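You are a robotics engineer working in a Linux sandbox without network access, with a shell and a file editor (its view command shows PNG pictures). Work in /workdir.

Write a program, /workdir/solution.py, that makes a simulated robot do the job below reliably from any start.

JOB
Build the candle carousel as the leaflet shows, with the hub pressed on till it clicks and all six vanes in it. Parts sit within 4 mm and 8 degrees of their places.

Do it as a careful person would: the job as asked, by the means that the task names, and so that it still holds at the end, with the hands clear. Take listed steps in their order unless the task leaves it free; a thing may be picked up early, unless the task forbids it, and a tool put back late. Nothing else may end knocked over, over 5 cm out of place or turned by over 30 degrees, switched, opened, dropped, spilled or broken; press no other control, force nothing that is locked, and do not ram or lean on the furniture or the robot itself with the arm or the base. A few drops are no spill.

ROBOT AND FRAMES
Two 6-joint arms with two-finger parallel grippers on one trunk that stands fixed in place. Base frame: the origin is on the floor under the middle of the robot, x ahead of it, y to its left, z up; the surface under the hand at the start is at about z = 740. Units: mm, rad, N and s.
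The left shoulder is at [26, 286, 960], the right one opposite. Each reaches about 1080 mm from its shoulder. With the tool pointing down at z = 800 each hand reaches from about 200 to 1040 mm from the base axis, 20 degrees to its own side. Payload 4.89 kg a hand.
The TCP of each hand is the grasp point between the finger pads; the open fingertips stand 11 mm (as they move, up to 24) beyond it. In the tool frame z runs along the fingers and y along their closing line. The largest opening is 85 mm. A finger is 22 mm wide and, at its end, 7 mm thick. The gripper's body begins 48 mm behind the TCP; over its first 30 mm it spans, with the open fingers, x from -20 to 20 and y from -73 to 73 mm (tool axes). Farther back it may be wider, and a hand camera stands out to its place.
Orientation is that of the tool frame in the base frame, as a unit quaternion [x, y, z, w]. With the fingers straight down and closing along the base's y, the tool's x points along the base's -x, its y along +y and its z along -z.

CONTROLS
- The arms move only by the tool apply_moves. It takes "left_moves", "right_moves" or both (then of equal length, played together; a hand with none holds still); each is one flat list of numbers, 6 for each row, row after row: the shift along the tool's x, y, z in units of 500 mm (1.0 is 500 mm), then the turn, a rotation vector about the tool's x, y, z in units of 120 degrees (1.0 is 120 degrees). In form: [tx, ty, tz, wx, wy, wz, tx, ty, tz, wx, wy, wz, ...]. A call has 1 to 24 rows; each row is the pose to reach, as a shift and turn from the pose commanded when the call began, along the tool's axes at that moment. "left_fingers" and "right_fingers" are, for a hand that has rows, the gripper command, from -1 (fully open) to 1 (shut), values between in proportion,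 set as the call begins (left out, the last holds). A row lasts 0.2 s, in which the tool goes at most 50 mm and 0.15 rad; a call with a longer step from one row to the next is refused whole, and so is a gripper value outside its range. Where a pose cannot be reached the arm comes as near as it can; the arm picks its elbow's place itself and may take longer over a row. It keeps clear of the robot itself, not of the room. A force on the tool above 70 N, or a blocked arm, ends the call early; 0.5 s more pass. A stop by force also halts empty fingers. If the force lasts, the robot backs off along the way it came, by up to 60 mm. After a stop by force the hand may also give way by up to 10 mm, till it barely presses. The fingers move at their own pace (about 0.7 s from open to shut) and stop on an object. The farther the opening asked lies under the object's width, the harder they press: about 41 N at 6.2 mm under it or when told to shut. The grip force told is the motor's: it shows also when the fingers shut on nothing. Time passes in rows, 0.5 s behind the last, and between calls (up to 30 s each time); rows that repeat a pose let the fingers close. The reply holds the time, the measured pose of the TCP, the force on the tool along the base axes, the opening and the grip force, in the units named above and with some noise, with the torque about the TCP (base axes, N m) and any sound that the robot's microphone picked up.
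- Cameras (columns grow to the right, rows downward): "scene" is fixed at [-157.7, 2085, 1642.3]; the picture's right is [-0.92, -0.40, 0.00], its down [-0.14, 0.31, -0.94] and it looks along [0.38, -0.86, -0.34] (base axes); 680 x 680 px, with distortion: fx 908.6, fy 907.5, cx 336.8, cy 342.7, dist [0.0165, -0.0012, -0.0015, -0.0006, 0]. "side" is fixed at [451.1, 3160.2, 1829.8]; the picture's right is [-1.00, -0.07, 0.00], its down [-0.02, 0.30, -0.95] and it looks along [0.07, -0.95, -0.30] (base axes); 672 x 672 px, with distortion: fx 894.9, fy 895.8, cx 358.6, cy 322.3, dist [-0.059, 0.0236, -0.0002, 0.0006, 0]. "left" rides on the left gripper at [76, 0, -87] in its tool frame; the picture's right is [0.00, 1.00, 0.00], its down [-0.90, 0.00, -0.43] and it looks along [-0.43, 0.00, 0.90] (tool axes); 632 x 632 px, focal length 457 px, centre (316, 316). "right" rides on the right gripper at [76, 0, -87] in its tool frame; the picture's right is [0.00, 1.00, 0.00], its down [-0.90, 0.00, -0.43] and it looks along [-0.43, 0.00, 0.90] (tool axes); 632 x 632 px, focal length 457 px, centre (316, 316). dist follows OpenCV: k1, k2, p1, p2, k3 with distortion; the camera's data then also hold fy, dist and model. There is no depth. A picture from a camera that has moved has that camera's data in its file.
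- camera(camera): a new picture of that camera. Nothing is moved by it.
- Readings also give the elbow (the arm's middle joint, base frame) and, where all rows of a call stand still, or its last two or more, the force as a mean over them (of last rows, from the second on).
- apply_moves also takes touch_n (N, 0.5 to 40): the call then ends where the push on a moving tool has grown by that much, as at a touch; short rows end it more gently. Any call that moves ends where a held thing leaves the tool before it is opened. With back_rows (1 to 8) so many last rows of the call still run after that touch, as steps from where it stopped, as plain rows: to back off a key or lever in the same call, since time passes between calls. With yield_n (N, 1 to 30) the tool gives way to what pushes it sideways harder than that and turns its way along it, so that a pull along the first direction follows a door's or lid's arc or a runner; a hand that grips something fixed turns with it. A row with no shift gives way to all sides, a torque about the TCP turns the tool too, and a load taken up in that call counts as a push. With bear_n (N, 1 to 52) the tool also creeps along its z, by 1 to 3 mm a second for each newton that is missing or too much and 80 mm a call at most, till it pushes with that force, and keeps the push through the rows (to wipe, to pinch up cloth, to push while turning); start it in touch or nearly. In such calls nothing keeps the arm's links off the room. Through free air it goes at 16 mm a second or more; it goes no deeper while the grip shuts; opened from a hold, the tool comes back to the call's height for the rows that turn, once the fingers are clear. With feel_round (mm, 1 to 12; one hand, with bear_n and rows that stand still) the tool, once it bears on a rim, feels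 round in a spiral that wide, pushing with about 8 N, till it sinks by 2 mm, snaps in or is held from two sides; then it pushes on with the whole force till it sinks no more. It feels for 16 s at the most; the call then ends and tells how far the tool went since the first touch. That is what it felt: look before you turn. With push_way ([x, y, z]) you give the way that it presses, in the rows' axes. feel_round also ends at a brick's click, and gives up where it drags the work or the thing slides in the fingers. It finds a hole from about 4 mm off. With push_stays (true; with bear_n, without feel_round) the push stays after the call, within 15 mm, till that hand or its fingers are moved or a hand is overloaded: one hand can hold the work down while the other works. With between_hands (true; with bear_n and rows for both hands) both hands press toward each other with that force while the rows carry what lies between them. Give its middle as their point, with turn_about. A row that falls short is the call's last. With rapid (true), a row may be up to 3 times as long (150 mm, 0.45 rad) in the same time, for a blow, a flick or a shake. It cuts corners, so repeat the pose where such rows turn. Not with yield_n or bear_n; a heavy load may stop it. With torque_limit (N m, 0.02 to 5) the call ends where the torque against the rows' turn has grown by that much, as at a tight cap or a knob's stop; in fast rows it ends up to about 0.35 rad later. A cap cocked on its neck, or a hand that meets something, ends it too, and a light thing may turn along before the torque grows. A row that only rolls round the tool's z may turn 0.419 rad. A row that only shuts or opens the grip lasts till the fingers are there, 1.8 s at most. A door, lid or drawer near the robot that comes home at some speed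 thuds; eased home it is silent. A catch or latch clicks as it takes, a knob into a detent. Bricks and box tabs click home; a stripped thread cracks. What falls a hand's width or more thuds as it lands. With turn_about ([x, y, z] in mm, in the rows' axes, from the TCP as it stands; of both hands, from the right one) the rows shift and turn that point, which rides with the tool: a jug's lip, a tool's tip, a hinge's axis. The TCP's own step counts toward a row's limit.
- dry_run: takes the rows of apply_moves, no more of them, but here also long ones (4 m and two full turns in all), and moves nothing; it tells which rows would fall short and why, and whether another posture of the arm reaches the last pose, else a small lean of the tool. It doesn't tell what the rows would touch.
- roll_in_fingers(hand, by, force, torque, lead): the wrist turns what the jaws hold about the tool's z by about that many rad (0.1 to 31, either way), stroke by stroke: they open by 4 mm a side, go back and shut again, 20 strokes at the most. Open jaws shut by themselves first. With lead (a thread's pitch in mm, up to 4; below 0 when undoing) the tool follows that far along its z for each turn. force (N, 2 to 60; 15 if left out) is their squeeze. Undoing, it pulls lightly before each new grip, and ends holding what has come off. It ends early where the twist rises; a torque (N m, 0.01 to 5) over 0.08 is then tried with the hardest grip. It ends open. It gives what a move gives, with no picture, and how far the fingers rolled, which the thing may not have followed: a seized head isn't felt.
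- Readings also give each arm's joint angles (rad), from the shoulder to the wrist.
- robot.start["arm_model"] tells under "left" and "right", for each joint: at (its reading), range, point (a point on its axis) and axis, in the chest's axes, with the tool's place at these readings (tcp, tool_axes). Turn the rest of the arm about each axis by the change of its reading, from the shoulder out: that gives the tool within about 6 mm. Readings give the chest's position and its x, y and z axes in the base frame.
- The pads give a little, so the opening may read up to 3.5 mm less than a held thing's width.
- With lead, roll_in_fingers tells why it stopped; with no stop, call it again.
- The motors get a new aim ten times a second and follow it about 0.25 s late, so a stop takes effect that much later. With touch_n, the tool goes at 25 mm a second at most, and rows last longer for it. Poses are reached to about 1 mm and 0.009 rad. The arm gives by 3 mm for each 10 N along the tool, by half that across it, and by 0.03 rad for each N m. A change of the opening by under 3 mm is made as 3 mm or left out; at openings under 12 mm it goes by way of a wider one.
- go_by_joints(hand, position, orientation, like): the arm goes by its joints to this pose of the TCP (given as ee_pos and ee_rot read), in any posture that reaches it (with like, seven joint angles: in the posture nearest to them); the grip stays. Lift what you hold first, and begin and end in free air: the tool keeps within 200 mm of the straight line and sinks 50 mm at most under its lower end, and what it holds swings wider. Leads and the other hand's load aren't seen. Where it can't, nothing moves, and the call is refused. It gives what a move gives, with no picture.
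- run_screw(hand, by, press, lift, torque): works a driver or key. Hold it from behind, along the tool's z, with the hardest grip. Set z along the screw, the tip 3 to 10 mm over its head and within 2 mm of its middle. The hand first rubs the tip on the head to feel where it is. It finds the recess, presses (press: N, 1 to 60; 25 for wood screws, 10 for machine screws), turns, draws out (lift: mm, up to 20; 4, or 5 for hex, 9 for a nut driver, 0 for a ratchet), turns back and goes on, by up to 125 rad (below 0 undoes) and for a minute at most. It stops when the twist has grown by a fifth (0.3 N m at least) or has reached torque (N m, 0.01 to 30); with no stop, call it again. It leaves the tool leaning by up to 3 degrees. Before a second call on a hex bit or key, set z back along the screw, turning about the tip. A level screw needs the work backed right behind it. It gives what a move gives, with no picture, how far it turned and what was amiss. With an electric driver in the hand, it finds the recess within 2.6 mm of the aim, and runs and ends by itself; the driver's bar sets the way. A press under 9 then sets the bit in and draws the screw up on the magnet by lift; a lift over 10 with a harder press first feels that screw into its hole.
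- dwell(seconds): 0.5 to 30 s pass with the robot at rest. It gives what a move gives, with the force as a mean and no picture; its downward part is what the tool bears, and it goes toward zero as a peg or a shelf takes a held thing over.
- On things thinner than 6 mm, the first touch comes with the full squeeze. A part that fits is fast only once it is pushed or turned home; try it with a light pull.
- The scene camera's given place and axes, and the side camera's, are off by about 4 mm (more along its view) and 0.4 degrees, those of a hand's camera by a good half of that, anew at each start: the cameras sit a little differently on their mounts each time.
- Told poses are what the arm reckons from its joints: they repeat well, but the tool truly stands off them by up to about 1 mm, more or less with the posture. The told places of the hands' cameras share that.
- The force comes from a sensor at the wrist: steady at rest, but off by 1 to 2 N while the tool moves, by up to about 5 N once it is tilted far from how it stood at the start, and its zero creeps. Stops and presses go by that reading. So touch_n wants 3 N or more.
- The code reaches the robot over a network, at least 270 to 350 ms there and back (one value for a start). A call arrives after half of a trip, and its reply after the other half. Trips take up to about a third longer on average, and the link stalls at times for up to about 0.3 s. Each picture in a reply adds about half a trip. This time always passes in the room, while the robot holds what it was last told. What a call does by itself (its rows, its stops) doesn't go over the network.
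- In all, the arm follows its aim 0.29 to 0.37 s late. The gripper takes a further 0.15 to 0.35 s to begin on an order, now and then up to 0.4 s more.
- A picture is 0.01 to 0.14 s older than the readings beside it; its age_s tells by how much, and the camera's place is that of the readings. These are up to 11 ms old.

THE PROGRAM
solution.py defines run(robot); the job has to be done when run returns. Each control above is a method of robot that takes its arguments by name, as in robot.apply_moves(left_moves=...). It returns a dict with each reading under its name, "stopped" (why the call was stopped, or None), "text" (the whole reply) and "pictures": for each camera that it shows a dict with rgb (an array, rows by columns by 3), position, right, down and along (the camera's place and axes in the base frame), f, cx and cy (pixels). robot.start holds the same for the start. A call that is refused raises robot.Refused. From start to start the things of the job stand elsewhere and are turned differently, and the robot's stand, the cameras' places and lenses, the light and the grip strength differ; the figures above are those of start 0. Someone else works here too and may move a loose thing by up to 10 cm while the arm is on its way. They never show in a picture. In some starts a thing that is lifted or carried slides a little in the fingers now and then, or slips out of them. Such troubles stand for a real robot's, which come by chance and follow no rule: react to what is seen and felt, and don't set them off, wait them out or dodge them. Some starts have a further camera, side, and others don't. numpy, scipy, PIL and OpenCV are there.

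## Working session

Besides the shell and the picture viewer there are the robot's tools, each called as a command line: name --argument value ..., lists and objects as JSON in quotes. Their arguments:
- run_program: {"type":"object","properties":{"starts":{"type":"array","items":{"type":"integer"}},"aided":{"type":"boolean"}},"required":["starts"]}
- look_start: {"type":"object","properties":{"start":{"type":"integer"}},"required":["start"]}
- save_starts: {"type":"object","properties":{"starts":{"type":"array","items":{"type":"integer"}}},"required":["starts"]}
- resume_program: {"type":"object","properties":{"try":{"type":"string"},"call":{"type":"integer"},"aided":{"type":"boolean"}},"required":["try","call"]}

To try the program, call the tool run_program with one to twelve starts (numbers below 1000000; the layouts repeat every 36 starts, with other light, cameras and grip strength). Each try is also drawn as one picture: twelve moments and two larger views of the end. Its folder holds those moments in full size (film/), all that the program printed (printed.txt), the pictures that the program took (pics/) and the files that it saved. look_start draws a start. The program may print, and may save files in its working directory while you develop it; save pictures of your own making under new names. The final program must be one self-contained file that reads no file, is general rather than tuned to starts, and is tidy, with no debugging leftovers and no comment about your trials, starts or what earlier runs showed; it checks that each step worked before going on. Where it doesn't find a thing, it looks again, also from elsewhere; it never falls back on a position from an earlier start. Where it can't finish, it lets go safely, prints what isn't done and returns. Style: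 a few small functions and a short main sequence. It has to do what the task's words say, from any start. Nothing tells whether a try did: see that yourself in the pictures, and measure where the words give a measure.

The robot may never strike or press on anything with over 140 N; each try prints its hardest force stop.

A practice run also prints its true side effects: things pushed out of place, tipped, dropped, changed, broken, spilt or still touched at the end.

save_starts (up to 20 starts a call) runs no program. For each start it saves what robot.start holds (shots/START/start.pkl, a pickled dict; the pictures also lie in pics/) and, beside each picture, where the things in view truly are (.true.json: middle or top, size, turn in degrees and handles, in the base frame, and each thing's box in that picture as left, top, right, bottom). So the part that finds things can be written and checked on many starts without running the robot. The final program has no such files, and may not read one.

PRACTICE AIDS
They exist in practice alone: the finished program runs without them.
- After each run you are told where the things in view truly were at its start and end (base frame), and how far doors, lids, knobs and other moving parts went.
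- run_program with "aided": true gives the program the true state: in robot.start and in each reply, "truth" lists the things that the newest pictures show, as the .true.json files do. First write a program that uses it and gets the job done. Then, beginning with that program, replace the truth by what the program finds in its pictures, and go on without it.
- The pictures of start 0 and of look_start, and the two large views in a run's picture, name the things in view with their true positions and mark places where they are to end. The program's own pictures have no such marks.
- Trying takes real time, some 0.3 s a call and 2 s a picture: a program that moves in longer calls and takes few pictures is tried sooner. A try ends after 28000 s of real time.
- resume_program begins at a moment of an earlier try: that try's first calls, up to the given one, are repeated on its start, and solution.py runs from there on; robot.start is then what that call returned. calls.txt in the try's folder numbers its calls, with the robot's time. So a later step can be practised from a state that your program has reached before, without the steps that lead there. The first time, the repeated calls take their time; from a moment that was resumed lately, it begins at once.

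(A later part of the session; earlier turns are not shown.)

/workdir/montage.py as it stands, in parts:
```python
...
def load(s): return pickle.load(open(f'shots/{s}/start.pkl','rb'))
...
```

View /workdir/start0/pics/000_scene.png

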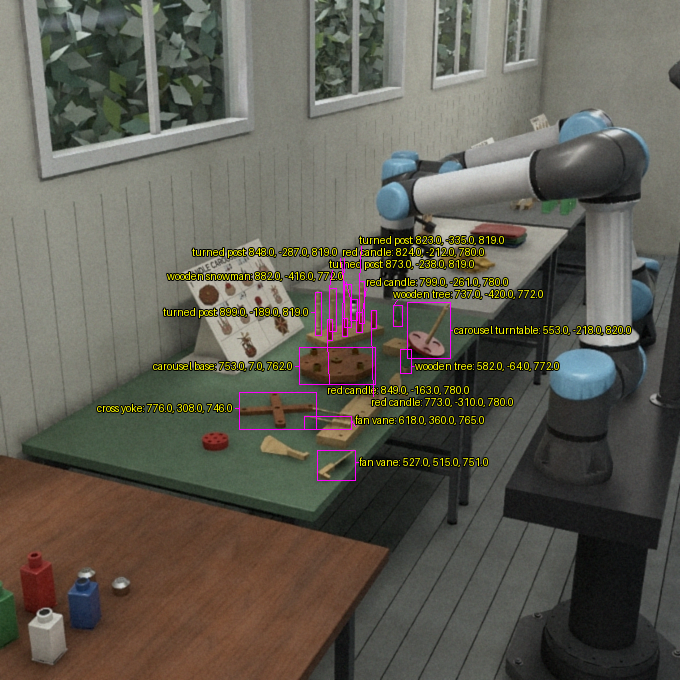

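```bash
cd /workdir && ls runs runs/005_start0 runs/007_start0 v | head -150; python3 - <<'E'
import json,glob
for f in sorted(glob.glob('/workdir/shots/0/pics/*.true.json'))[:1]:
    print(json.dumps(json.load(open(f)))[:3500])
E
```

```text
runs:
003_start0
004_start0
005_start0
006_start0
006_start36
007_start0
007_start1
007_start10
007_start11
007_start2
007_start3
007_start4
007_start5
007_start6
007_start7
007_start8
007_start9

runs/005_start0:
baseL1.pkl
baseL2.pkl
baseL3.pkl
baseL4.pkl
baseL5.pkl
baseL6.pkl
baseL7.pkl
baseR1.pkl
baseR2.pkl
baseR3.pkl
baseR4.pkl
baseR5.pkl
baseR6.pkl
calls.txt
film
film.png
hand0.pkl
hand20.pkl
hand40.pkl
hand60.pkl
hand85.pkl
handside0.pkl
handside85.pkl
hub0.pkl
hub1.pkl
hub2.pkl
hub3.pkl
pics
printed.txt
rack1.pkl
rack2.pkl
rack3.pkl
self0.pkl
self20.pkl
self40.pkl
self60.pkl
self85.pkl
snow0.pkl
snow1.pkl
solution.py
tree0.pkl
tree1.pkl
turn0.pkl
turn1.pkl
turn2.pkl
turn3.pkl
vane0.pkl
vane1.pkl
vane2.pkl
vane3.pkl
vrack0.pkl
vrack1.pkl
vrack2.pkl
vrack3.pkl
yoke0.pkl
yoke1.pkl
yoke2.pkl

runs/007_start0:
calls.txt
film
film.png
pics
printed.txt
solution.py
survey.pkl

v:
a.txt
b.txt
colours.npy
layout0.pkl
layout1.pkl
layout10.pkl
layout11.pkl
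layout2.pkl
layout3.pkl
layout4.pkl
layout5.pkl
layout6.pkl
layout7.pkl
layout8.pkl
layout9.pkl
leaf.png
m.png
m0.png
m12.png
m18.png
m2.png
m24.png
m30.png
m6.png
s0.png
s12.png
s24.png
{"time_s": 0.0, "things": [{"name": "carousel base", "centre": [753.0, 7.0, 762.0], "size": [196.0, 196.0, 44.0], "yaw": -106.0, "tilt": 0, "foot_top_z": [740.0, 784.0], "box": [54, 324, 267, 507]}, {"name": "carousel turntable", "centre": [553.0, -218.0, 820.0], "size": [110.0, 110.0, 174.0], "yaw": -154.0, "tilt": 25, "foot_top_z": [710.0, 930.0]}, {"name": "wooden tree", "centre": [582.0, -64.0, 772.0], "size": [28.0, 28.0, 64.0], "yaw": -87.0, "tilt": 0, "foot_top_z": [740.0, 804.0], "box": [11, 240, 69, 282]}, {"name": "wooden tree", "centre": [737.0, -420.0, 772.0], "size": [28.0, 28.0, 64.0], "yaw": 161.0, "tilt": 0, "foot_top_z": [740.0, 804.0]}, {"name": "wooden snowman", "centre": [882.0, -416.0, 772.0], "size": [26.0, 26.0, 65.0], "yaw": -96.0, "tilt": 0, "foot_top_z": [740.0, 805.0]}, {"name": "turned post", "centre": [899.0, -189.0, 819.0], "size": [18.0, 18.0, 143.0], "yaw": -117.0, "tilt": 0, "foot_top_z": [748.0, 891.0]}, {"name": "red candle", "centre": [849.0, -163.0, 780.0], "size": [14.0, 14.0, 69.0], "yaw": -117.0, "tilt": 0, "foot_top_z": [746.0, 815.0], "box": [0, 491, 21, 512]}, {"name": "turned post", "centre": [873.0, -238.0, 819.0], "size": [18.0, 18.0, 143.0], "yaw": -117.0, "tilt": 0, "foot_top_z": [748.0, 891.0]}, {"name": "red candle", "centre": [824.0, -212.0, 780.0], "size": [14.0, 14.0, 69.0], "yaw": -117.0, "tilt": 0, "foot_top_z": [746.0, 815.0]}, {"name": "turned post", "centre": [848.0, -287.0, 819.0], "size": [18.0, 18.0, 143.0], "yaw": -117.0, "tilt": 0, "foot_top_z": [748.0, 891.0]}, {"name": "red candle", "centre": [799.0, -261.0, 780.0], "size":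 [14.0, 14.0, 69.0], "yaw": -117.0, "tilt": 0, "foot_top_z": [746.0, 815.0]}, {"name": "turned post", "centre": [823.0, -335.0, 819.0], "size": [18.0, 18.0, 143.0], "yaw": -117.0, "tilt": 0, "foot_top_z": [748.0, 891.0]}, {"name": "red candle", "centre": [773.0, -310.0, 780.0], "size": [14.0, 14.0, 69.0], "yaw": -117.0, "tilt": 0, "foot_top_z": [746.0, 815.0]}, {"name": "cross yoke", "centre": [776.0, 308.0, 746.0], "size": [186.0, 186.0, 12.0], "yaw": -58.0, "tilt": 0, "foot_top_z": [740.0, 752.0], "box": [375, 362, 549, 495]}, {"name": "fan vane", "centre": [527.0, 515.0, 751.0], "size": [110.0, 34.0, 33.0], "yaw": -104.0, "tilt": 81, "foot_top_z": [727.0, 775.0]}, {"name": "fan vane", "centre": [618.0, 360.0, 765.0], "size": [110.0, 34.0, 33.0], "yaw": 1.0, "tilt": 3, "foot_top_z": [746.0, 783.0], "box": [518, 237, 577, 362]}]}
```

run_program --starts '[12,13,14,15,16,17,18,19,20,21,22,23]'

```text
start 12: the program ran to its end; ended at 24 s after 18 calls; force stops 0; side effects: none; picture: runs/008_start12/film.png
truly, at the start (base frame, mm): carousel base middle [750.0, -10.0, 762.0], turned -90.0 degrees; carousel turntable middle [567.0, -202.0, 835.0], turned -92.0 degrees; wooden tree middle [705.0, -510.0, 772.0], turned -13.0 degrees; wooden tree middle [824.0, -496.0, 772.0], turned 88.0 degrees; wooden snowman middle [905.0, -44.0, 772.0], turned 113.0 degrees; turned post middle [780.0, -212.0, 819.0], turned -78.0 degrees; red candle middle [726.0, -224.0, 780.0], turned -78.0 degrees; turned post middle [792.0, -266.0, 819.0], turned -78.0 degrees; red candle middle [737.0, -277.0, 780.0], turned -78.0 degrees; turned post middle [803.0, -320.0, 819.0], turned -78.0 degrees; red candle middle [748.0, -331.0, 780.0], turned -78.0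 degrees; turned post middle [815.0, -373.0, 819.0], turned -78.0 degrees; red candle middle [760.0, -385.0, 780.0], turned -78.0 degrees; cross yoke middle [827.0, 238.0, 746.0], turned 108.0 degrees; fan vane middle [580.0, 504.0, 751.0], turned 72.0 degrees; fan vane middle [608.0, 321.0, 765.0], turned -2.0 degrees
truly, at the end (base frame, mm): carousel base middle [750.0, -10.0, 762.0], turned -90.0 degrees; carousel turntable middle [567.0, -202.0, 835.0], turned -92.0 degrees; wooden tree middle [705.0, -510.0, 772.0], turned -13.0 degrees; wooden tree middle [824.0, -496.0, 772.0], turned 88.0 degrees; wooden snowman middle [905.0, -44.0, 772.0], turned 113.0 degrees; turned post middle [780.0, -212.0, 819.0], turned -78.0 degrees; red candle middle [726.0, -224.0, 780.0], turned -78.0 degrees; turned post middle [792.0, -266.0, 819.0], turned -78.0 degrees; red candle middle [737.0, -277.0, 780.0], turned -78.0 degrees; turned post middle [803.0, -320.0, 819.0], turned -78.0 degrees; red candle middle [748.0, -331.0, 780.0], turned -78.0 degrees; turned post middle [815.0, -373.0, 819.0], turned -78.0 degrees; red candle middle [760.0, -385.0, 780.0], turned -78.0 degrees; cross yoke middle [827.0, 238.0, 746.0], turned 108.0 degrees; fan vane middle [580.0, 504.0, 751.0], turned 72.0 degrees; fan vane middle [608.0, 321.0, 765.0], turned -2.0 degrees
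real 105

start 13: the program ran to its end; ended at 22 s after 18 calls; force stops 0; side effects: none; picture: runs/008_start13/film.png
truly, at the start (base frame, mm): carousel base middle [629.0, -50.0, 762.0], turned -96.0 degrees; carousel turntable middle [483.0, -317.0, 835.0], turned -22.0 degrees; wooden tree middle [774.0, -355.0, 772.0], turned 76.0 degrees; wooden tree middle [472.0, -470.0, 772.0], turned -134.0 degrees; wooden snowman middle [772.0, -2.0, 772.0], turned -159.0 degrees; turned post middle [676.0, -237.0, 819.0], turned -97.0 degrees; red candle middle [621.0, -230.0, 780.0], turned -97.0 degrees; turned post middle [669.0, -292.0, 819.0], turned -97.0 degrees; red candle middle [613.0, -285.0, 780.0], turned -97.0 degrees; turned post middle [662.0, -346.0, 819.0], turned -97.0 degrees; red candle middle [606.0, -339.0, 780.0], turned -97.0 degrees; turned post middle [655.0, -401.0, 819.0], turned -97.0 degrees; red candle middle [599.0, -394.0, 780.0], turned -97.0 degrees; cross yoke middle [705.0, 239.0, 746.0], turned -62.0 degrees; fan vane middle [544.0, 464.0, 751.0], turned -158.0 degrees; fan vane middle [524.0, 334.0, 765.0], turned 4.0 degrees
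truly, at the end (base frame, mm): carousel base middle [629.0, -50.0, 762.0], turned -96.0 degrees; carousel turntable middle [483.0, -317.0, 835.0], turned -22.0 degrees; wooden tree middle [774.0, -355.0, 772.0], turned 76.0 degrees; wooden tree middle [472.0, -470.0, 772.0], turned -134.0 degrees; wooden snowman middle [772.0, -2.0, 772.0], turned -159.0 degrees; turned post middle [676.0, -237.0, 819.0], turned -97.0 degrees; red candle middle [621.0, -230.0, 780.0], turned -97.0 degrees; turned post middle [669.0, -292.0, 819.0], turned -97.0 degrees; red candle middle [613.0, -285.0, 780.0], turned -97.0 degrees; turned post middle [662.0, -346.0, 819.0], turned -97.0 degrees; red candle middle [606.0, -339.0, 780.0], turned -97.0 degrees; turned post middle [655.0, -401.0, 819.0], turned -97.0 degrees; red candle middle [599.0, -394.0, 780.0], turned -97.0 degrees; cross yoke middle [705.0, 239.0, 746.0], turned -62.0 degrees; fan vane middle [544.0, 464.0, 751.0], turned -158.0 degrees; fan vane middle [524.0, 334.0, 765.0], turned 4.0 degrees
real 97

start 14: the program ran to its end; ended at 22 s after 18 calls; force stops 0; side effects: none; picture: runs/008_start14/film.png
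truly, at the start (base frame, mm): carousel base middle [690.0, 56.0, 762.0], turned -90.0 degrees; carousel turntable middle [487.0, -143.0, 835.0], turned -62.0 degrees; wooden tree middle [613.0, -179.0, 772.0], turned 172.0 degrees; wooden tree middle [618.0, -280.0, 772.0], turned 7.0 degrees; wooden snowman middle [516.0, -265.0, 772.0], turned -103.0 degrees; turned post middle [755.0, -145.0, 819.0], turned -96.0 degrees; red candle middle [699.0, -139.0, 780.0], turned -96.0 degrees; turned post middle [749.0, -200.0, 819.0], turned -96.0 degrees; red candle middle [693.0, -194.0, 780.0], turned -96.0 degrees; turned post middle [744.0, -254.0, 819.0], turned -96.0 degrees; red candle middle [688.0, -249.0, 780.0], turned -96.0 degrees; turned post middle [738.0, -309.0, 819.0], turned -96.0 degrees; red candle middle [682.0, -303.0, 780.0], turned -96.0 degrees; cross yoke middle [728.0, 299.0, 746.0], turned -10.0 degrees; fan vane middle [547.0, 422.0, 765.0], turned 0.0 degrees; fan vane middle [727.0, 494.0, 751.0], turned 32.0 degrees
truly, at the end (base frame, mm): carousel base middle [690.0, 56.0, 762.0], turned -90.0 degrees; carousel turntable middle [487.0, -143.0, 835.0], turned -62.0 degrees; wooden tree middle [613.0, -179.0, 772.0], turned 172.0 degrees; wooden tree middle [618.0, -280.0, 772.0], turned 7.0 degrees; wooden snowman middle [516.0, -265.0, 772.0], turned -103.0 degrees; turned post middle [755.0, -145.0, 819.0], turned -96.0 degrees; red candle middle [699.0, -139.0, 780.0], turned -96.0 degrees; turned post middle [749.0, -200.0, 819.0], turned -96.0 degrees; red candle middle [693.0, -194.0, 780.0], turned -96.0 degrees; turned post middle [744.0, -254.0, 819.0], turned -96.0 degrees; red candle middle [688.0, -249.0, 780.0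], turned -96.0 degrees; turned post middle [738.0, -309.0, 819.0], turned -96.0 degrees; red candle middle [682.0, -303.0, 780.0], turned -96.0 degrees; cross yoke middle [728.0, 299.0, 746.0], turned -10.0 degrees; fan vane middle [547.0, 422.0, 765.0], turned 0.0 degrees; fan vane middle [727.0, 494.0, 751.0], turned 32.0 degrees
real 98

start 15: the program ran to its end; ended at 23 s after 18 calls; force stops 0; side effects: none; picture: runs/008_start15/film.png
truly, at the start (base frame, mm): carousel base middle [701.0, 24.0, 762.0], turned -97.0 degrees; carousel turntable middle [513.0, -47.0, 827.0], turned -100.0 degrees; wooden tree middle [558.0, -362.0, 772.0], turned 138.0 degrees; wooden tree middle [625.0, -417.0, 772.0], turned 89.0 degrees; wooden snowman middle [863.0, -115.0, 772.0], turned -127.0 degrees; turned post middle [750.0, -153.0, 819.0], turned -78.0 degrees; red candle middle [695.0, -164.0, 780.0], turned -78.0 degrees; turned post middle [761.0, -207.0, 819.0], turned -78.0 degrees; red candle middle [706.0, -218.0, 780.0], turned -78.0 degrees; turned post middle [772.0, -261.0, 819.0], turned -78.0 degrees; red candle middle [717.0, -272.0, 780.0], turned -78.0 degrees; turned post middle [783.0, -315.0, 819.0], turned -78.0 degrees; red candle middle [728.0, -326.0, 780.0], turned -78.0 degrees; cross yoke middle [744.0, 282.0, 746.0], turned -55.0 degrees; fan vane middle [586.0, 445.0, 765.0], turned -1.0 degrees; fan vane middle [579.0, 562.0, 751.0], turned 131.0 degrees
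truly, at the end (base frame, mm): carousel base middle [701.0, 24.0, 762.0], turned -97.0 degrees; carousel turntable middle [513.0, -47.0, 827.0], turned -100.0 degrees; wooden tree middle [558.0, -362.0, 772.0], turned 138.0 degrees; wooden tree middle [625.0, -417.0, 772.0], turned 89.0 degrees; wooden snowman middle [863.0, -115.0, 772.0], turned -127.0 degrees; turned post middle [750.0, -153.0, 819.0], turned -78.0 degrees; red candle middle [695.0, -164.0, 780.0], turned -78.0 degrees; turned post middle [761.0, -207.0, 819.0], turned -78.0 degrees; red candle middle [706.0, -218.0, 780.0], turned -78.0 degrees; turned post middle [772.0, -261.0, 819.0], turned -78.0 degrees; red candle middle [717.0, -272.0, 780.0], turned -78.0 degrees; turned post middle [783.0, -315.0, 819.0], turned -78.0 degrees; red candle middle [728.0, -326.0, 780.0], turned -78.0 degrees; cross yoke middle [744.0, 282.0, 746.0], turned -55.0 degrees; fan vane middle [586.0, 445.0, 765.0], turned -1.0 degrees; fan vane middle [579.0, 562.0, 751.0], turned 131.0 degrees
real 88

start 16: the program ran to its end; ended at 23 s after 18 calls; force stops 0; side effects: none; picture: runs/008_start16/film.png
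truly, at the start (base frame, mm): carousel base middle [619.0, -18.0, 762.0], turned -85.0 degrees; carousel turntable middle [434.0, -205.0, 820.0], turned 99.0 degrees; wooden tree middle [663.0, -455.0, 772.0], turned 144.0 degrees; wooden tree middle [873.0, -464.0, 772.0], turned -179.0 degrees; wooden snowman middle [770.0, -165.0, 772.0], turned -79.0 degrees; turned post middle [698.0, -208.0, 819.0], turned -107.0 degrees; red candle middle [645.0, -191.0, 780.0], turned -107.0 degrees; turned post middle [682.0, -260.0, 819.0], turned -107.0 degrees; red candle middle [628.0, -244.0, 780.0], turned -107.0 degrees; turned post middle [665.0, -313.0, 819.0], turned -107.0 degrees; red candle middle [612.0, -296.0, 780.0], turned -107.0 degrees; turned post middle [649.0, -365.0, 819.0], turned -107.0 degrees; red candle middle [596.0, -349.0, 780.0], turned -107.0 degrees; cross yoke middle [740.0, 245.0, 746.0], turned -85.0 degrees; fan vane middle [465.0, 510.0, 751.0], turned 61.0 degrees; fan vane middle [519.0, 349.0, 765.0], turned 0.0 degrees
truly, at the end (base frame, mm): carousel base middle [619.0, -18.0, 762.0], turned -85.0 degrees; carousel turntable middle [434.0, -205.0, 820.0], turned 99.0 degrees; wooden tree middle [663.0, -455.0, 772.0], turned 144.0 degrees; wooden tree middle [873.0, -464.0, 772.0], turned -179.0 degrees; wooden snowman middle [770.0, -165.0, 772.0], turned -79.0 degrees; turned post middle [698.0, -208.0, 819.0], turned -107.0 degrees; red candle middle [645.0, -191.0, 780.0], turned -107.0 degrees; turned post middle [682.0, -260.0, 819.0], turned -107.0 degrees; red candle middle [628.0, -244.0, 780.0], turned -107.0 degrees; turned post middle [665.0, -313.0, 819.0], turned -107.0 degrees; red candle middle [612.0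, -296.0, 780.0], turned -107.0 degrees; turned post middle [649.0, -365.0, 819.0], turned -107.0 degrees; red candle middle [596.0, -349.0, 780.0], turned -107.0 degrees; cross yoke middle [740.0, 245.0, 746.0], turned -85.0 degrees; fan vane middle [465.0, 510.0, 751.0], turned 61.0 degrees; fan vane middle [519.0, 349.0, 765.0], turned 0.0 degrees
real 104

start 17: the program ran to its end; ended at 24 s after 18 calls; force stops 0; side effects: none; picture: runs/008_start17/film.png
truly, at the start (base frame, mm): carousel base middle [695.0, 13.0, 762.0], turned 3.0 degrees; carousel turntable middle [443.0, -78.0, 820.0], turned -13.0 degrees; wooden tree middle [559.0, -399.0, 772.0], turned -153.0 degrees; wooden tree middle [687.0, -397.0, 772.0], turned -50.0 degrees; wooden snowman middle [819.0, -357.0, 772.0], turned -158.0 degrees; turned post middle [652.0, -145.0, 819.0], turned -66.0 degrees; red candle middle [601.0, -167.0, 780.0], turned -66.0 degrees; turned post middle [674.0, -195.0, 819.0], turned -66.0 degrees; red candle middle [623.0, -218.0, 780.0], turned -66.0 degrees; turned post middle [697.0, -245.0, 819.0], turned -66.0 degrees; red candle middle [645.0, -268.0, 780.0], turned -66.0 degrees; turned post middle [719.0, -296.0, 819.0], turned -66.0 degrees; red candle middle [668.0, -318.0, 780.0], turned -66.0 degrees; cross yoke middle [676.0, 291.0, 746.0], turned -45.0 degrees; fan vane middle [447.0, 494.0, 751.0], turned 31.0 degrees; fan vane middle [570.0, 542.0, 751.0], turned 94.0 degrees
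truly, at the end (base frame, mm): carousel base middle [695.0, 13.0, 762.0], turned 3.0 degrees; carousel turntable middle [443.0, -78.0, 820.0], turned -13.0 degrees; wooden tree middle [559.0, -399.0, 772.0], turned -153.0 degrees; wooden tree middle [687.0, -397.0, 772.0], turned -50.0 degrees; wooden snowman middle [819.0, -357.0, 772.0], turned -158.0 degrees; turned post middle [652.0, -145.0, 819.0], turned -66.0 degrees; red candle middle [601.0, -167.0, 780.0], turned -66.0 degrees; turned post middle [674.0, -195.0, 819.0], turned -66.0 degrees; red candle middle [623.0, -218.0, 780.0], turned -66.0 degrees; turned post middle [697.0, -245.0, 819.0], turned -66.0 degrees; red candle middle [645.0, -268.0, 780.0], turned -66.0 degrees; turned post middle [719.0, -296.0, 819.0], turned -66.0 degrees; red candle middle [668.0, -318.0, 780.0], turned -66.0 degrees; cross yoke middle [676.0, 291.0, 746.0], turned -45.0 degrees; fan vane middle [447.0, 494.0, 751.0], turned 31.0 degrees; fan vane middle [570.0, 542.0, 751.0], turned 94.0 degrees
real 98

start 18: the program ran to its end; ended at 24 s after 18 calls; force stops 0; side effects: none; picture: runs/008_start18/film.png
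truly, at the start (base frame, mm): carousel base middle [676.0, -25.0, 762.0], turned -93.0 degrees; carousel turntable middle [498.0, -239.0, 835.0], turned -109.0 degrees; wooden tree middle [526.0, -454.0, 772.0], turned -27.0 degrees; wooden tree middle [543.0, -360.0, 772.0], turned 15.0 degrees; wooden snowman middle [741.0, -501.0, 772.0], turned 83.0 degrees; turned post middle [763.0, -215.0, 819.0], turned -77.0 degrees; red candle middle [708.0, -227.0, 780.0], turned -77.0 degrees; turned post middle [775.0, -268.0, 819.0], turned -77.0 degrees; red candle middle [720.0, -280.0, 780.0], turned -77.0 degrees; turned post middle [787.0, -322.0, 819.0], turned -77.0 degrees; red candle middle [732.0, -334.0, 780.0], turned -77.0 degrees; turned post middle [799.0, -375.0, 819.0], turned -77.0 degrees; red candle middle [744.0, -388.0, 780.0], turned -77.0 degrees; cross yoke middle [695.0, 230.0, 746.0], turned -45.0 degrees; fan vane middle [503.0, 395.0, 765.0], turned 1.0 degrees; fan vane middle [504.0, 349.0, 765.0], turned 1.0 degrees
truly, at the end (base frame, mm): carousel base middle [676.0, -25.0, 762.0], turned -93.0 degrees; carousel turntable middle [498.0, -239.0, 835.0], turned -109.0 degrees; wooden tree middle [526.0, -454.0, 772.0], turned -27.0 degrees; wooden tree middle [543.0, -360.0, 772.0], turned 15.0 degrees; wooden snowman middle [741.0, -501.0, 772.0], turned 83.0 degrees; turned post middle [763.0, -215.0, 819.0], turned -77.0 degrees; red candle middle [708.0, -227.0, 780.0], turned -77.0 degrees; turned post middle [775.0, -268.0, 819.0], turned -77.0 degrees; red candle middle [720.0, -280.0, 780.0], turned -77.0 degrees; turned post middle [787.0, -322.0, 819.0], turned -77.0 degrees; red candle middle [732.0, -334.0, 780.0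], turned -77.0 degrees; turned post middle [799.0, -375.0, 819.0], turned -77.0 degrees; red candle middle [744.0, -388.0, 780.0], turned -77.0 degrees; cross yoke middle [695.0, 230.0, 746.0], turned -45.0 degrees; fan vane middle [503.0, 395.0, 765.0], turned 1.0 degrees; fan vane middle [504.0, 349.0, 765.0], turned 1.0 degrees
real 98

start 19: the program ran to its end; ended at 24 s after 18 calls; force stops 0; side effects: none; picture: runs/008_start19/film.png
truly, at the start (base frame, mm): carousel base middle [800.0, 40.0, 762.0], turned -90.0 degrees; carousel turntable middle [681.0, -469.0, 827.0], turned -101.0 degrees; wooden tree middle [615.0, -265.0, 772.0], turned 14.0 degrees; wooden tree middle [948.0, -188.0, 772.0], turned 97.0 degrees; wooden snowman middle [950.0, -84.0, 772.0], turned -143.0 degrees; turned post middle [865.0, -194.0, 819.0], turned -89.0 degrees; red candle middle [809.0, -194.0, 780.0], turned -89.0 degrees; turned post middle [866.0, -249.0, 819.0], turned -89.0 degrees; red candle middle [810.0, -249.0, 780.0], turned -89.0 degrees; turned post middle [866.0, -304.0, 819.0], turned -89.0 degrees; red candle middle [810.0, -304.0, 780.0], turned -89.0 degrees; turned post middle [867.0, -359.0, 819.0], turned -89.0 degrees; red candle middle [811.0, -359.0, 780.0], turned -89.0 degrees; cross yoke middle [845.0, 280.0, 746.0], turned -45.0 degrees; fan vane middle [666.0, 499.0, 751.0], turned 14.0 degrees; fan vane middle [695.0, 366.0, 765.0], turned -6.0 degrees
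truly, at the end (base frame, mm): carousel base middle [800.0, 40.0, 762.0], turned -90.0 degrees; carousel turntable middle [681.0, -469.0, 827.0], turned -101.0 degrees; wooden tree middle [615.0, -265.0, 772.0], turned 14.0 degrees; wooden tree middle [948.0, -188.0, 772.0], turned 97.0 degrees; wooden snowman middle [950.0, -84.0, 772.0], turned -143.0 degrees; turned post middle [865.0, -194.0, 819.0], turned -89.0 degrees; red candle middle [809.0, -194.0, 780.0], turned -89.0 degrees; turned post middle [866.0, -249.0, 819.0], turned -89.0 degrees; red candle middle [810.0, -249.0, 780.0], turned -89.0 degrees; turned post middle [866.0, -304.0, 819.0], turned -89.0 degrees; red candle middle [810.0, -304.0, 780.0], turned -89.0 degrees; turned post middle [867.0, -359.0, 819.0], turned -89.0 degrees; red candle middle [811.0, -359.0, 780.0], turned -89.0 degrees; cross yoke middle [845.0, 280.0, 746.0], turned -45.0 degrees; fan vane middle [666.0, 499.0, 751.0], turned 14.0 degrees; fan vane middle [695.0, 366.0, 765.0], turned -6.0 degrees
real 98

start 20: the program ran to its end; ended at 22 s after 18 calls; force stops 0; side effects: none; picture: runs/008_start20/film.png
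truly, at the start (base frame, mm): carousel base middle [845.0, -1.0, 762.0], turned -72.0 degrees; carousel turntable middle [565.0, -245.0, 819.0], turned 143.0 degrees; wooden tree middle [967.0, -456.0, 772.0], turned -73.0 degrees; wooden tree middle [669.0, -367.0, 772.0], turned -2.0 degrees; wooden snowman middle [891.0, -163.0, 772.0], turned 9.0 degrees; turned post middle [803.0, -212.0, 819.0], turned -93.0 degrees; red candle middle [747.0, -209.0, 780.0], turned -93.0 degrees; turned post middle [800.0, -267.0, 819.0], turned -93.0 degrees; red candle middle [744.0, -264.0, 780.0], turned -93.0 degrees; turned post middle [797.0, -322.0, 819.0], turned -93.0 degrees; red candle middle [741.0, -319.0, 780.0], turned -93.0 degrees; turned post middle [795.0, -377.0, 819.0], turned -93.0 degrees; red candle middle [739.0, -374.0, 780.0], turned -93.0 degrees; cross yoke middle [869.0, 289.0, 746.0], turned 97.0 degrees; fan vane middle [669.0, 395.0, 765.0], turned 0.0 degrees; fan vane middle [669.0, 349.0, 765.0], turned 0.0 degrees
truly, at the end (base frame, mm): carousel base middle [845.0, -1.0, 762.0], turned -72.0 degrees; carousel turntable middle [565.0, -245.0, 819.0], turned 143.0 degrees; wooden tree middle [967.0, -456.0, 772.0], turned -73.0 degrees; wooden tree middle [669.0, -367.0, 772.0], turned -2.0 degrees; wooden snowman middle [891.0, -163.0, 772.0], turned 9.0 degrees; turned post middle [803.0, -212.0, 819.0], turned -93.0 degrees; red candle middle [747.0, -209.0, 780.0], turned -93.0 degrees; turned post middle [800.0, -267.0, 819.0], turned -93.0 degrees; red candle middle [744.0, -264.0, 780.0], turned -93.0 degrees; turned post middle [797.0, -322.0, 819.0], turned -93.0 degrees; red candle middle [741.0, -319.0, 780.0], turned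 -93.0 degrees; turned post middle [795.0, -377.0, 819.0], turned -93.0 degrees; red candle middle [739.0, -374.0, 780.0], turned -93.0 degrees; cross yoke middle [869.0, 289.0, 746.0], turned 97.0 degrees; fan vane middle [669.0, 395.0, 765.0], turned 0.0 degrees; fan vane middle [669.0, 349.0, 765.0], turned 0.0 degrees
real 86

start 21: the program ran to its end; ended at 24 s after 18 calls; force stops 0; side effects: none; picture: runs/008_start21/film.png
truly, at the start (base frame, mm): carousel base middle [758.0, -126.0, 762.0], turned -88.0 degrees; carousel turntable middle [533.0, -306.0, 820.0], turned -15.0 degrees; wooden tree middle [696.0, -550.0, 772.0], turned 82.0 degrees; wooden tree middle [881.0, -419.0, 772.0], turned -21.0 degrees; wooden snowman middle [837.0, -348.0, 772.0], turned -11.0 degrees; turned post middle [755.0, -298.0, 819.0], turned -93.0 degrees; red candle middle [699.0, -295.0, 780.0], turned -93.0 degrees; turned post middle [752.0, -353.0, 819.0], turned -93.0 degrees; red candle middle [696.0, -350.0, 780.0], turned -93.0 degrees; turned post middle [750.0, -408.0, 819.0], turned -93.0 degrees; red candle middle [694.0, -405.0, 780.0], turned -93.0 degrees; turned post middle [747.0, -463.0, 819.0], turned -93.0 degrees; red candle middle [691.0, -460.0, 780.0], turned -93.0 degrees; cross yoke middle [801.0, 114.0, 746.0], turned 84.0 degrees; fan vane middle [732.0, 294.0, 751.0], turned 66.0 degrees; fan vane middle [606.0, 442.0, 751.0], turned 85.0 degrees
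truly, at the end (base frame, mm): carousel base middle [758.0, -126.0, 762.0], turned -88.0 degrees; carousel turntable middle [533.0, -306.0, 820.0], turned -15.0 degrees; wooden tree middle [696.0, -550.0, 772.0], turned 82.0 degrees; wooden tree middle [881.0, -419.0, 772.0], turned -21.0 degrees; wooden snowman middle [837.0, -348.0, 772.0], turned -11.0 degrees; turned post middle [755.0, -298.0, 819.0], turned -93.0 degrees; red candle middle [699.0, -295.0, 780.0], turned -93.0 degrees; turned post middle [752.0, -353.0, 819.0], turned -93.0 degrees; red candle middle [696.0, -350.0, 780.0], turned -93.0 degrees; turned post middle [750.0, -408.0, 819.0], turned -93.0 degrees; red candle middle [694.0, -405.0, 780.0], turned -93.0 degrees; turned post middle [747.0, -463.0, 819.0], turned -93.0 degrees; red candle middle [691.0, -460.0, 780.0], turned -93.0 degrees; cross yoke middle [801.0, 114.0, 746.0], turned 84.0 degrees; fan vane middle [732.0, 294.0, 751.0], turned 66.0 degrees; fan vane middle [606.0, 442.0, 751.0], turned 85.0 degrees
real 92

start 22: the program ran to its end; ended at 23 s after 18 calls; force stops 0; side effects: none; picture: runs/008_start22/film.png
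truly, at the start (base frame, mm): carousel base middle [743.0, 16.0, 762.0], turned -86.0 degrees; carousel turntable middle [545.0, -22.0, 827.0], turned -8.0 degrees; wooden tree middle [513.0, -288.0, 772.0], turned 87.0 degrees; wooden tree middle [623.0, -272.0, 772.0], turned -69.0 degrees; wooden snowman middle [499.0, -215.0, 772.0], turned -168.0 degrees; turned post middle [808.0, -152.0, 819.0], turned -77.0 degrees; red candle middle [753.0, -164.0, 780.0], turned -77.0 degrees; turned post middle [821.0, -205.0, 819.0], turned -77.0 degrees; red candle middle [766.0, -218.0, 780.0], turned -77.0 degrees; turned post middle [833.0, -259.0, 819.0], turned -77.0 degrees; red candle middle [779.0, -272.0, 780.0], turned -77.0 degrees; turned post middle [846.0, -312.0, 819.0], turned -77.0 degrees; red candle middle [791.0, -325.0, 780.0], turned -77.0 degrees; cross yoke middle [755.0, 291.0, 746.0], turned -27.0 degrees; fan vane middle [535.0, 532.0, 751.0], turned -146.0 degrees; fan vane middle [569.0, 399.0, 765.0], turned 0.0 degrees
truly, at the end (base frame, mm): carousel base middle [743.0, 16.0, 762.0], turned -86.0 degrees; carousel turntable middle [545.0, -22.0, 827.0], turned -8.0 degrees; wooden tree middle [513.0, -288.0, 772.0], turned 87.0 degrees; wooden tree middle [623.0, -272.0, 772.0], turned -69.0 degrees; wooden snowman middle [499.0, -215.0, 772.0], turned -168.0 degrees; turned post middle [808.0, -152.0, 819.0], turned -77.0 degrees; red candle middle [753.0, -164.0, 780.0], turned -77.0 degrees; turned post middle [821.0, -205.0, 819.0], turned -77.0 degrees; red candle middle [766.0, -218.0, 780.0], turned -77.0 degrees; turned post middle [833.0, -259.0, 819.0], turned -77.0 degrees; red candle middle [779.0, -272.0, 780.0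], turned -77.0 degrees; turned post middle [846.0, -312.0, 819.0], turned -77.0 degrees; red candle middle [791.0, -325.0, 780.0], turned -77.0 degrees; cross yoke middle [755.0, 291.0, 746.0], turned -27.0 degrees; fan vane middle [535.0, 532.0, 751.0], turned -146.0 degrees; fan vane middle [569.0, 399.0, 765.0], turned 0.0 degrees
real 89

start 23: the program ran to its end; ended at 23 s after 18 calls; force stops 0; side effects: none; picture: runs/008_start23/film.png
truly, at the start (base frame, mm): carousel base middle [800.0, -60.0, 762.0], turned -90.0 degrees; carousel turntable middle [607.0, -148.0, 827.0], turned -66.0 degrees; wooden tree middle [716.0, -513.0, 772.0], turned -120.0 degrees; wooden tree middle [957.0, -126.0, 772.0], turned -131.0 degrees; wooden snowman middle [588.0, -272.0, 772.0], turned 36.0 degrees; turned post middle [854.0, -308.0, 819.0], turned -92.0 degrees; red candle middle [798.0, -306.0, 780.0], turned -92.0 degrees; turned post middle [852.0, -363.0, 819.0], turned -92.0 degrees; red candle middle [796.0, -361.0, 780.0], turned -92.0 degrees; turned post middle [851.0, -418.0, 819.0], turned -92.0 degrees; red candle middle [795.0, -416.0, 780.0], turned -92.0 degrees; turned post middle [849.0, -473.0, 819.0], turned -92.0 degrees; red candle middle [793.0, -471.0, 780.0], turned -92.0 degrees; cross yoke middle [853.0, 182.0, 746.0], turned -31.0 degrees; fan vane middle [665.0, 460.0, 751.0], turned 44.0 degrees; fan vane middle [669.0, 299.0, 765.0], turned 0.0 degrees
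truly, at the end (base frame, mm): carousel base middle [800.0, -60.0, 762.0], turned -90.0 degrees; carousel turntable middle [607.0, -148.0, 827.0], turned -66.0 degrees; wooden tree middle [716.0, -513.0, 772.0], turned -120.0 degrees; wooden tree middle [957.0, -126.0, 772.0], turned -131.0 degrees; wooden snowman middle [588.0, -272.0, 772.0], turned 36.0 degrees; turned post middle [854.0, -308.0, 819.0], turned -92.0 degrees; red candle middle [798.0, -306.0, 780.0], turned -92.0 degrees; turned post middle [852.0, -363.0, 819.0], turned -92.0 degrees; red candle middle [796.0, -361.0, 780.0], turned -92.0 degrees; turned post middle [851.0, -418.0, 819.0], turned -92.0 degrees; red candle middle [795.0, -416.0, 780.0], turned -92.0 degrees; turned post middle [849.0, -473.0, 819.0], turned -92.0 degrees; red candle middle [793.0, -471.0, 780.0], turned -92.0 degrees; cross yoke middle [853.0, 182.0, 746.0], turned -31.0 degrees; fan vane middle [665.0, 460.0, 751.0], turned 44.0 degrees; fan vane middle [669.0, 299.0, 765.0], turned 0.0 degrees
real 100
```

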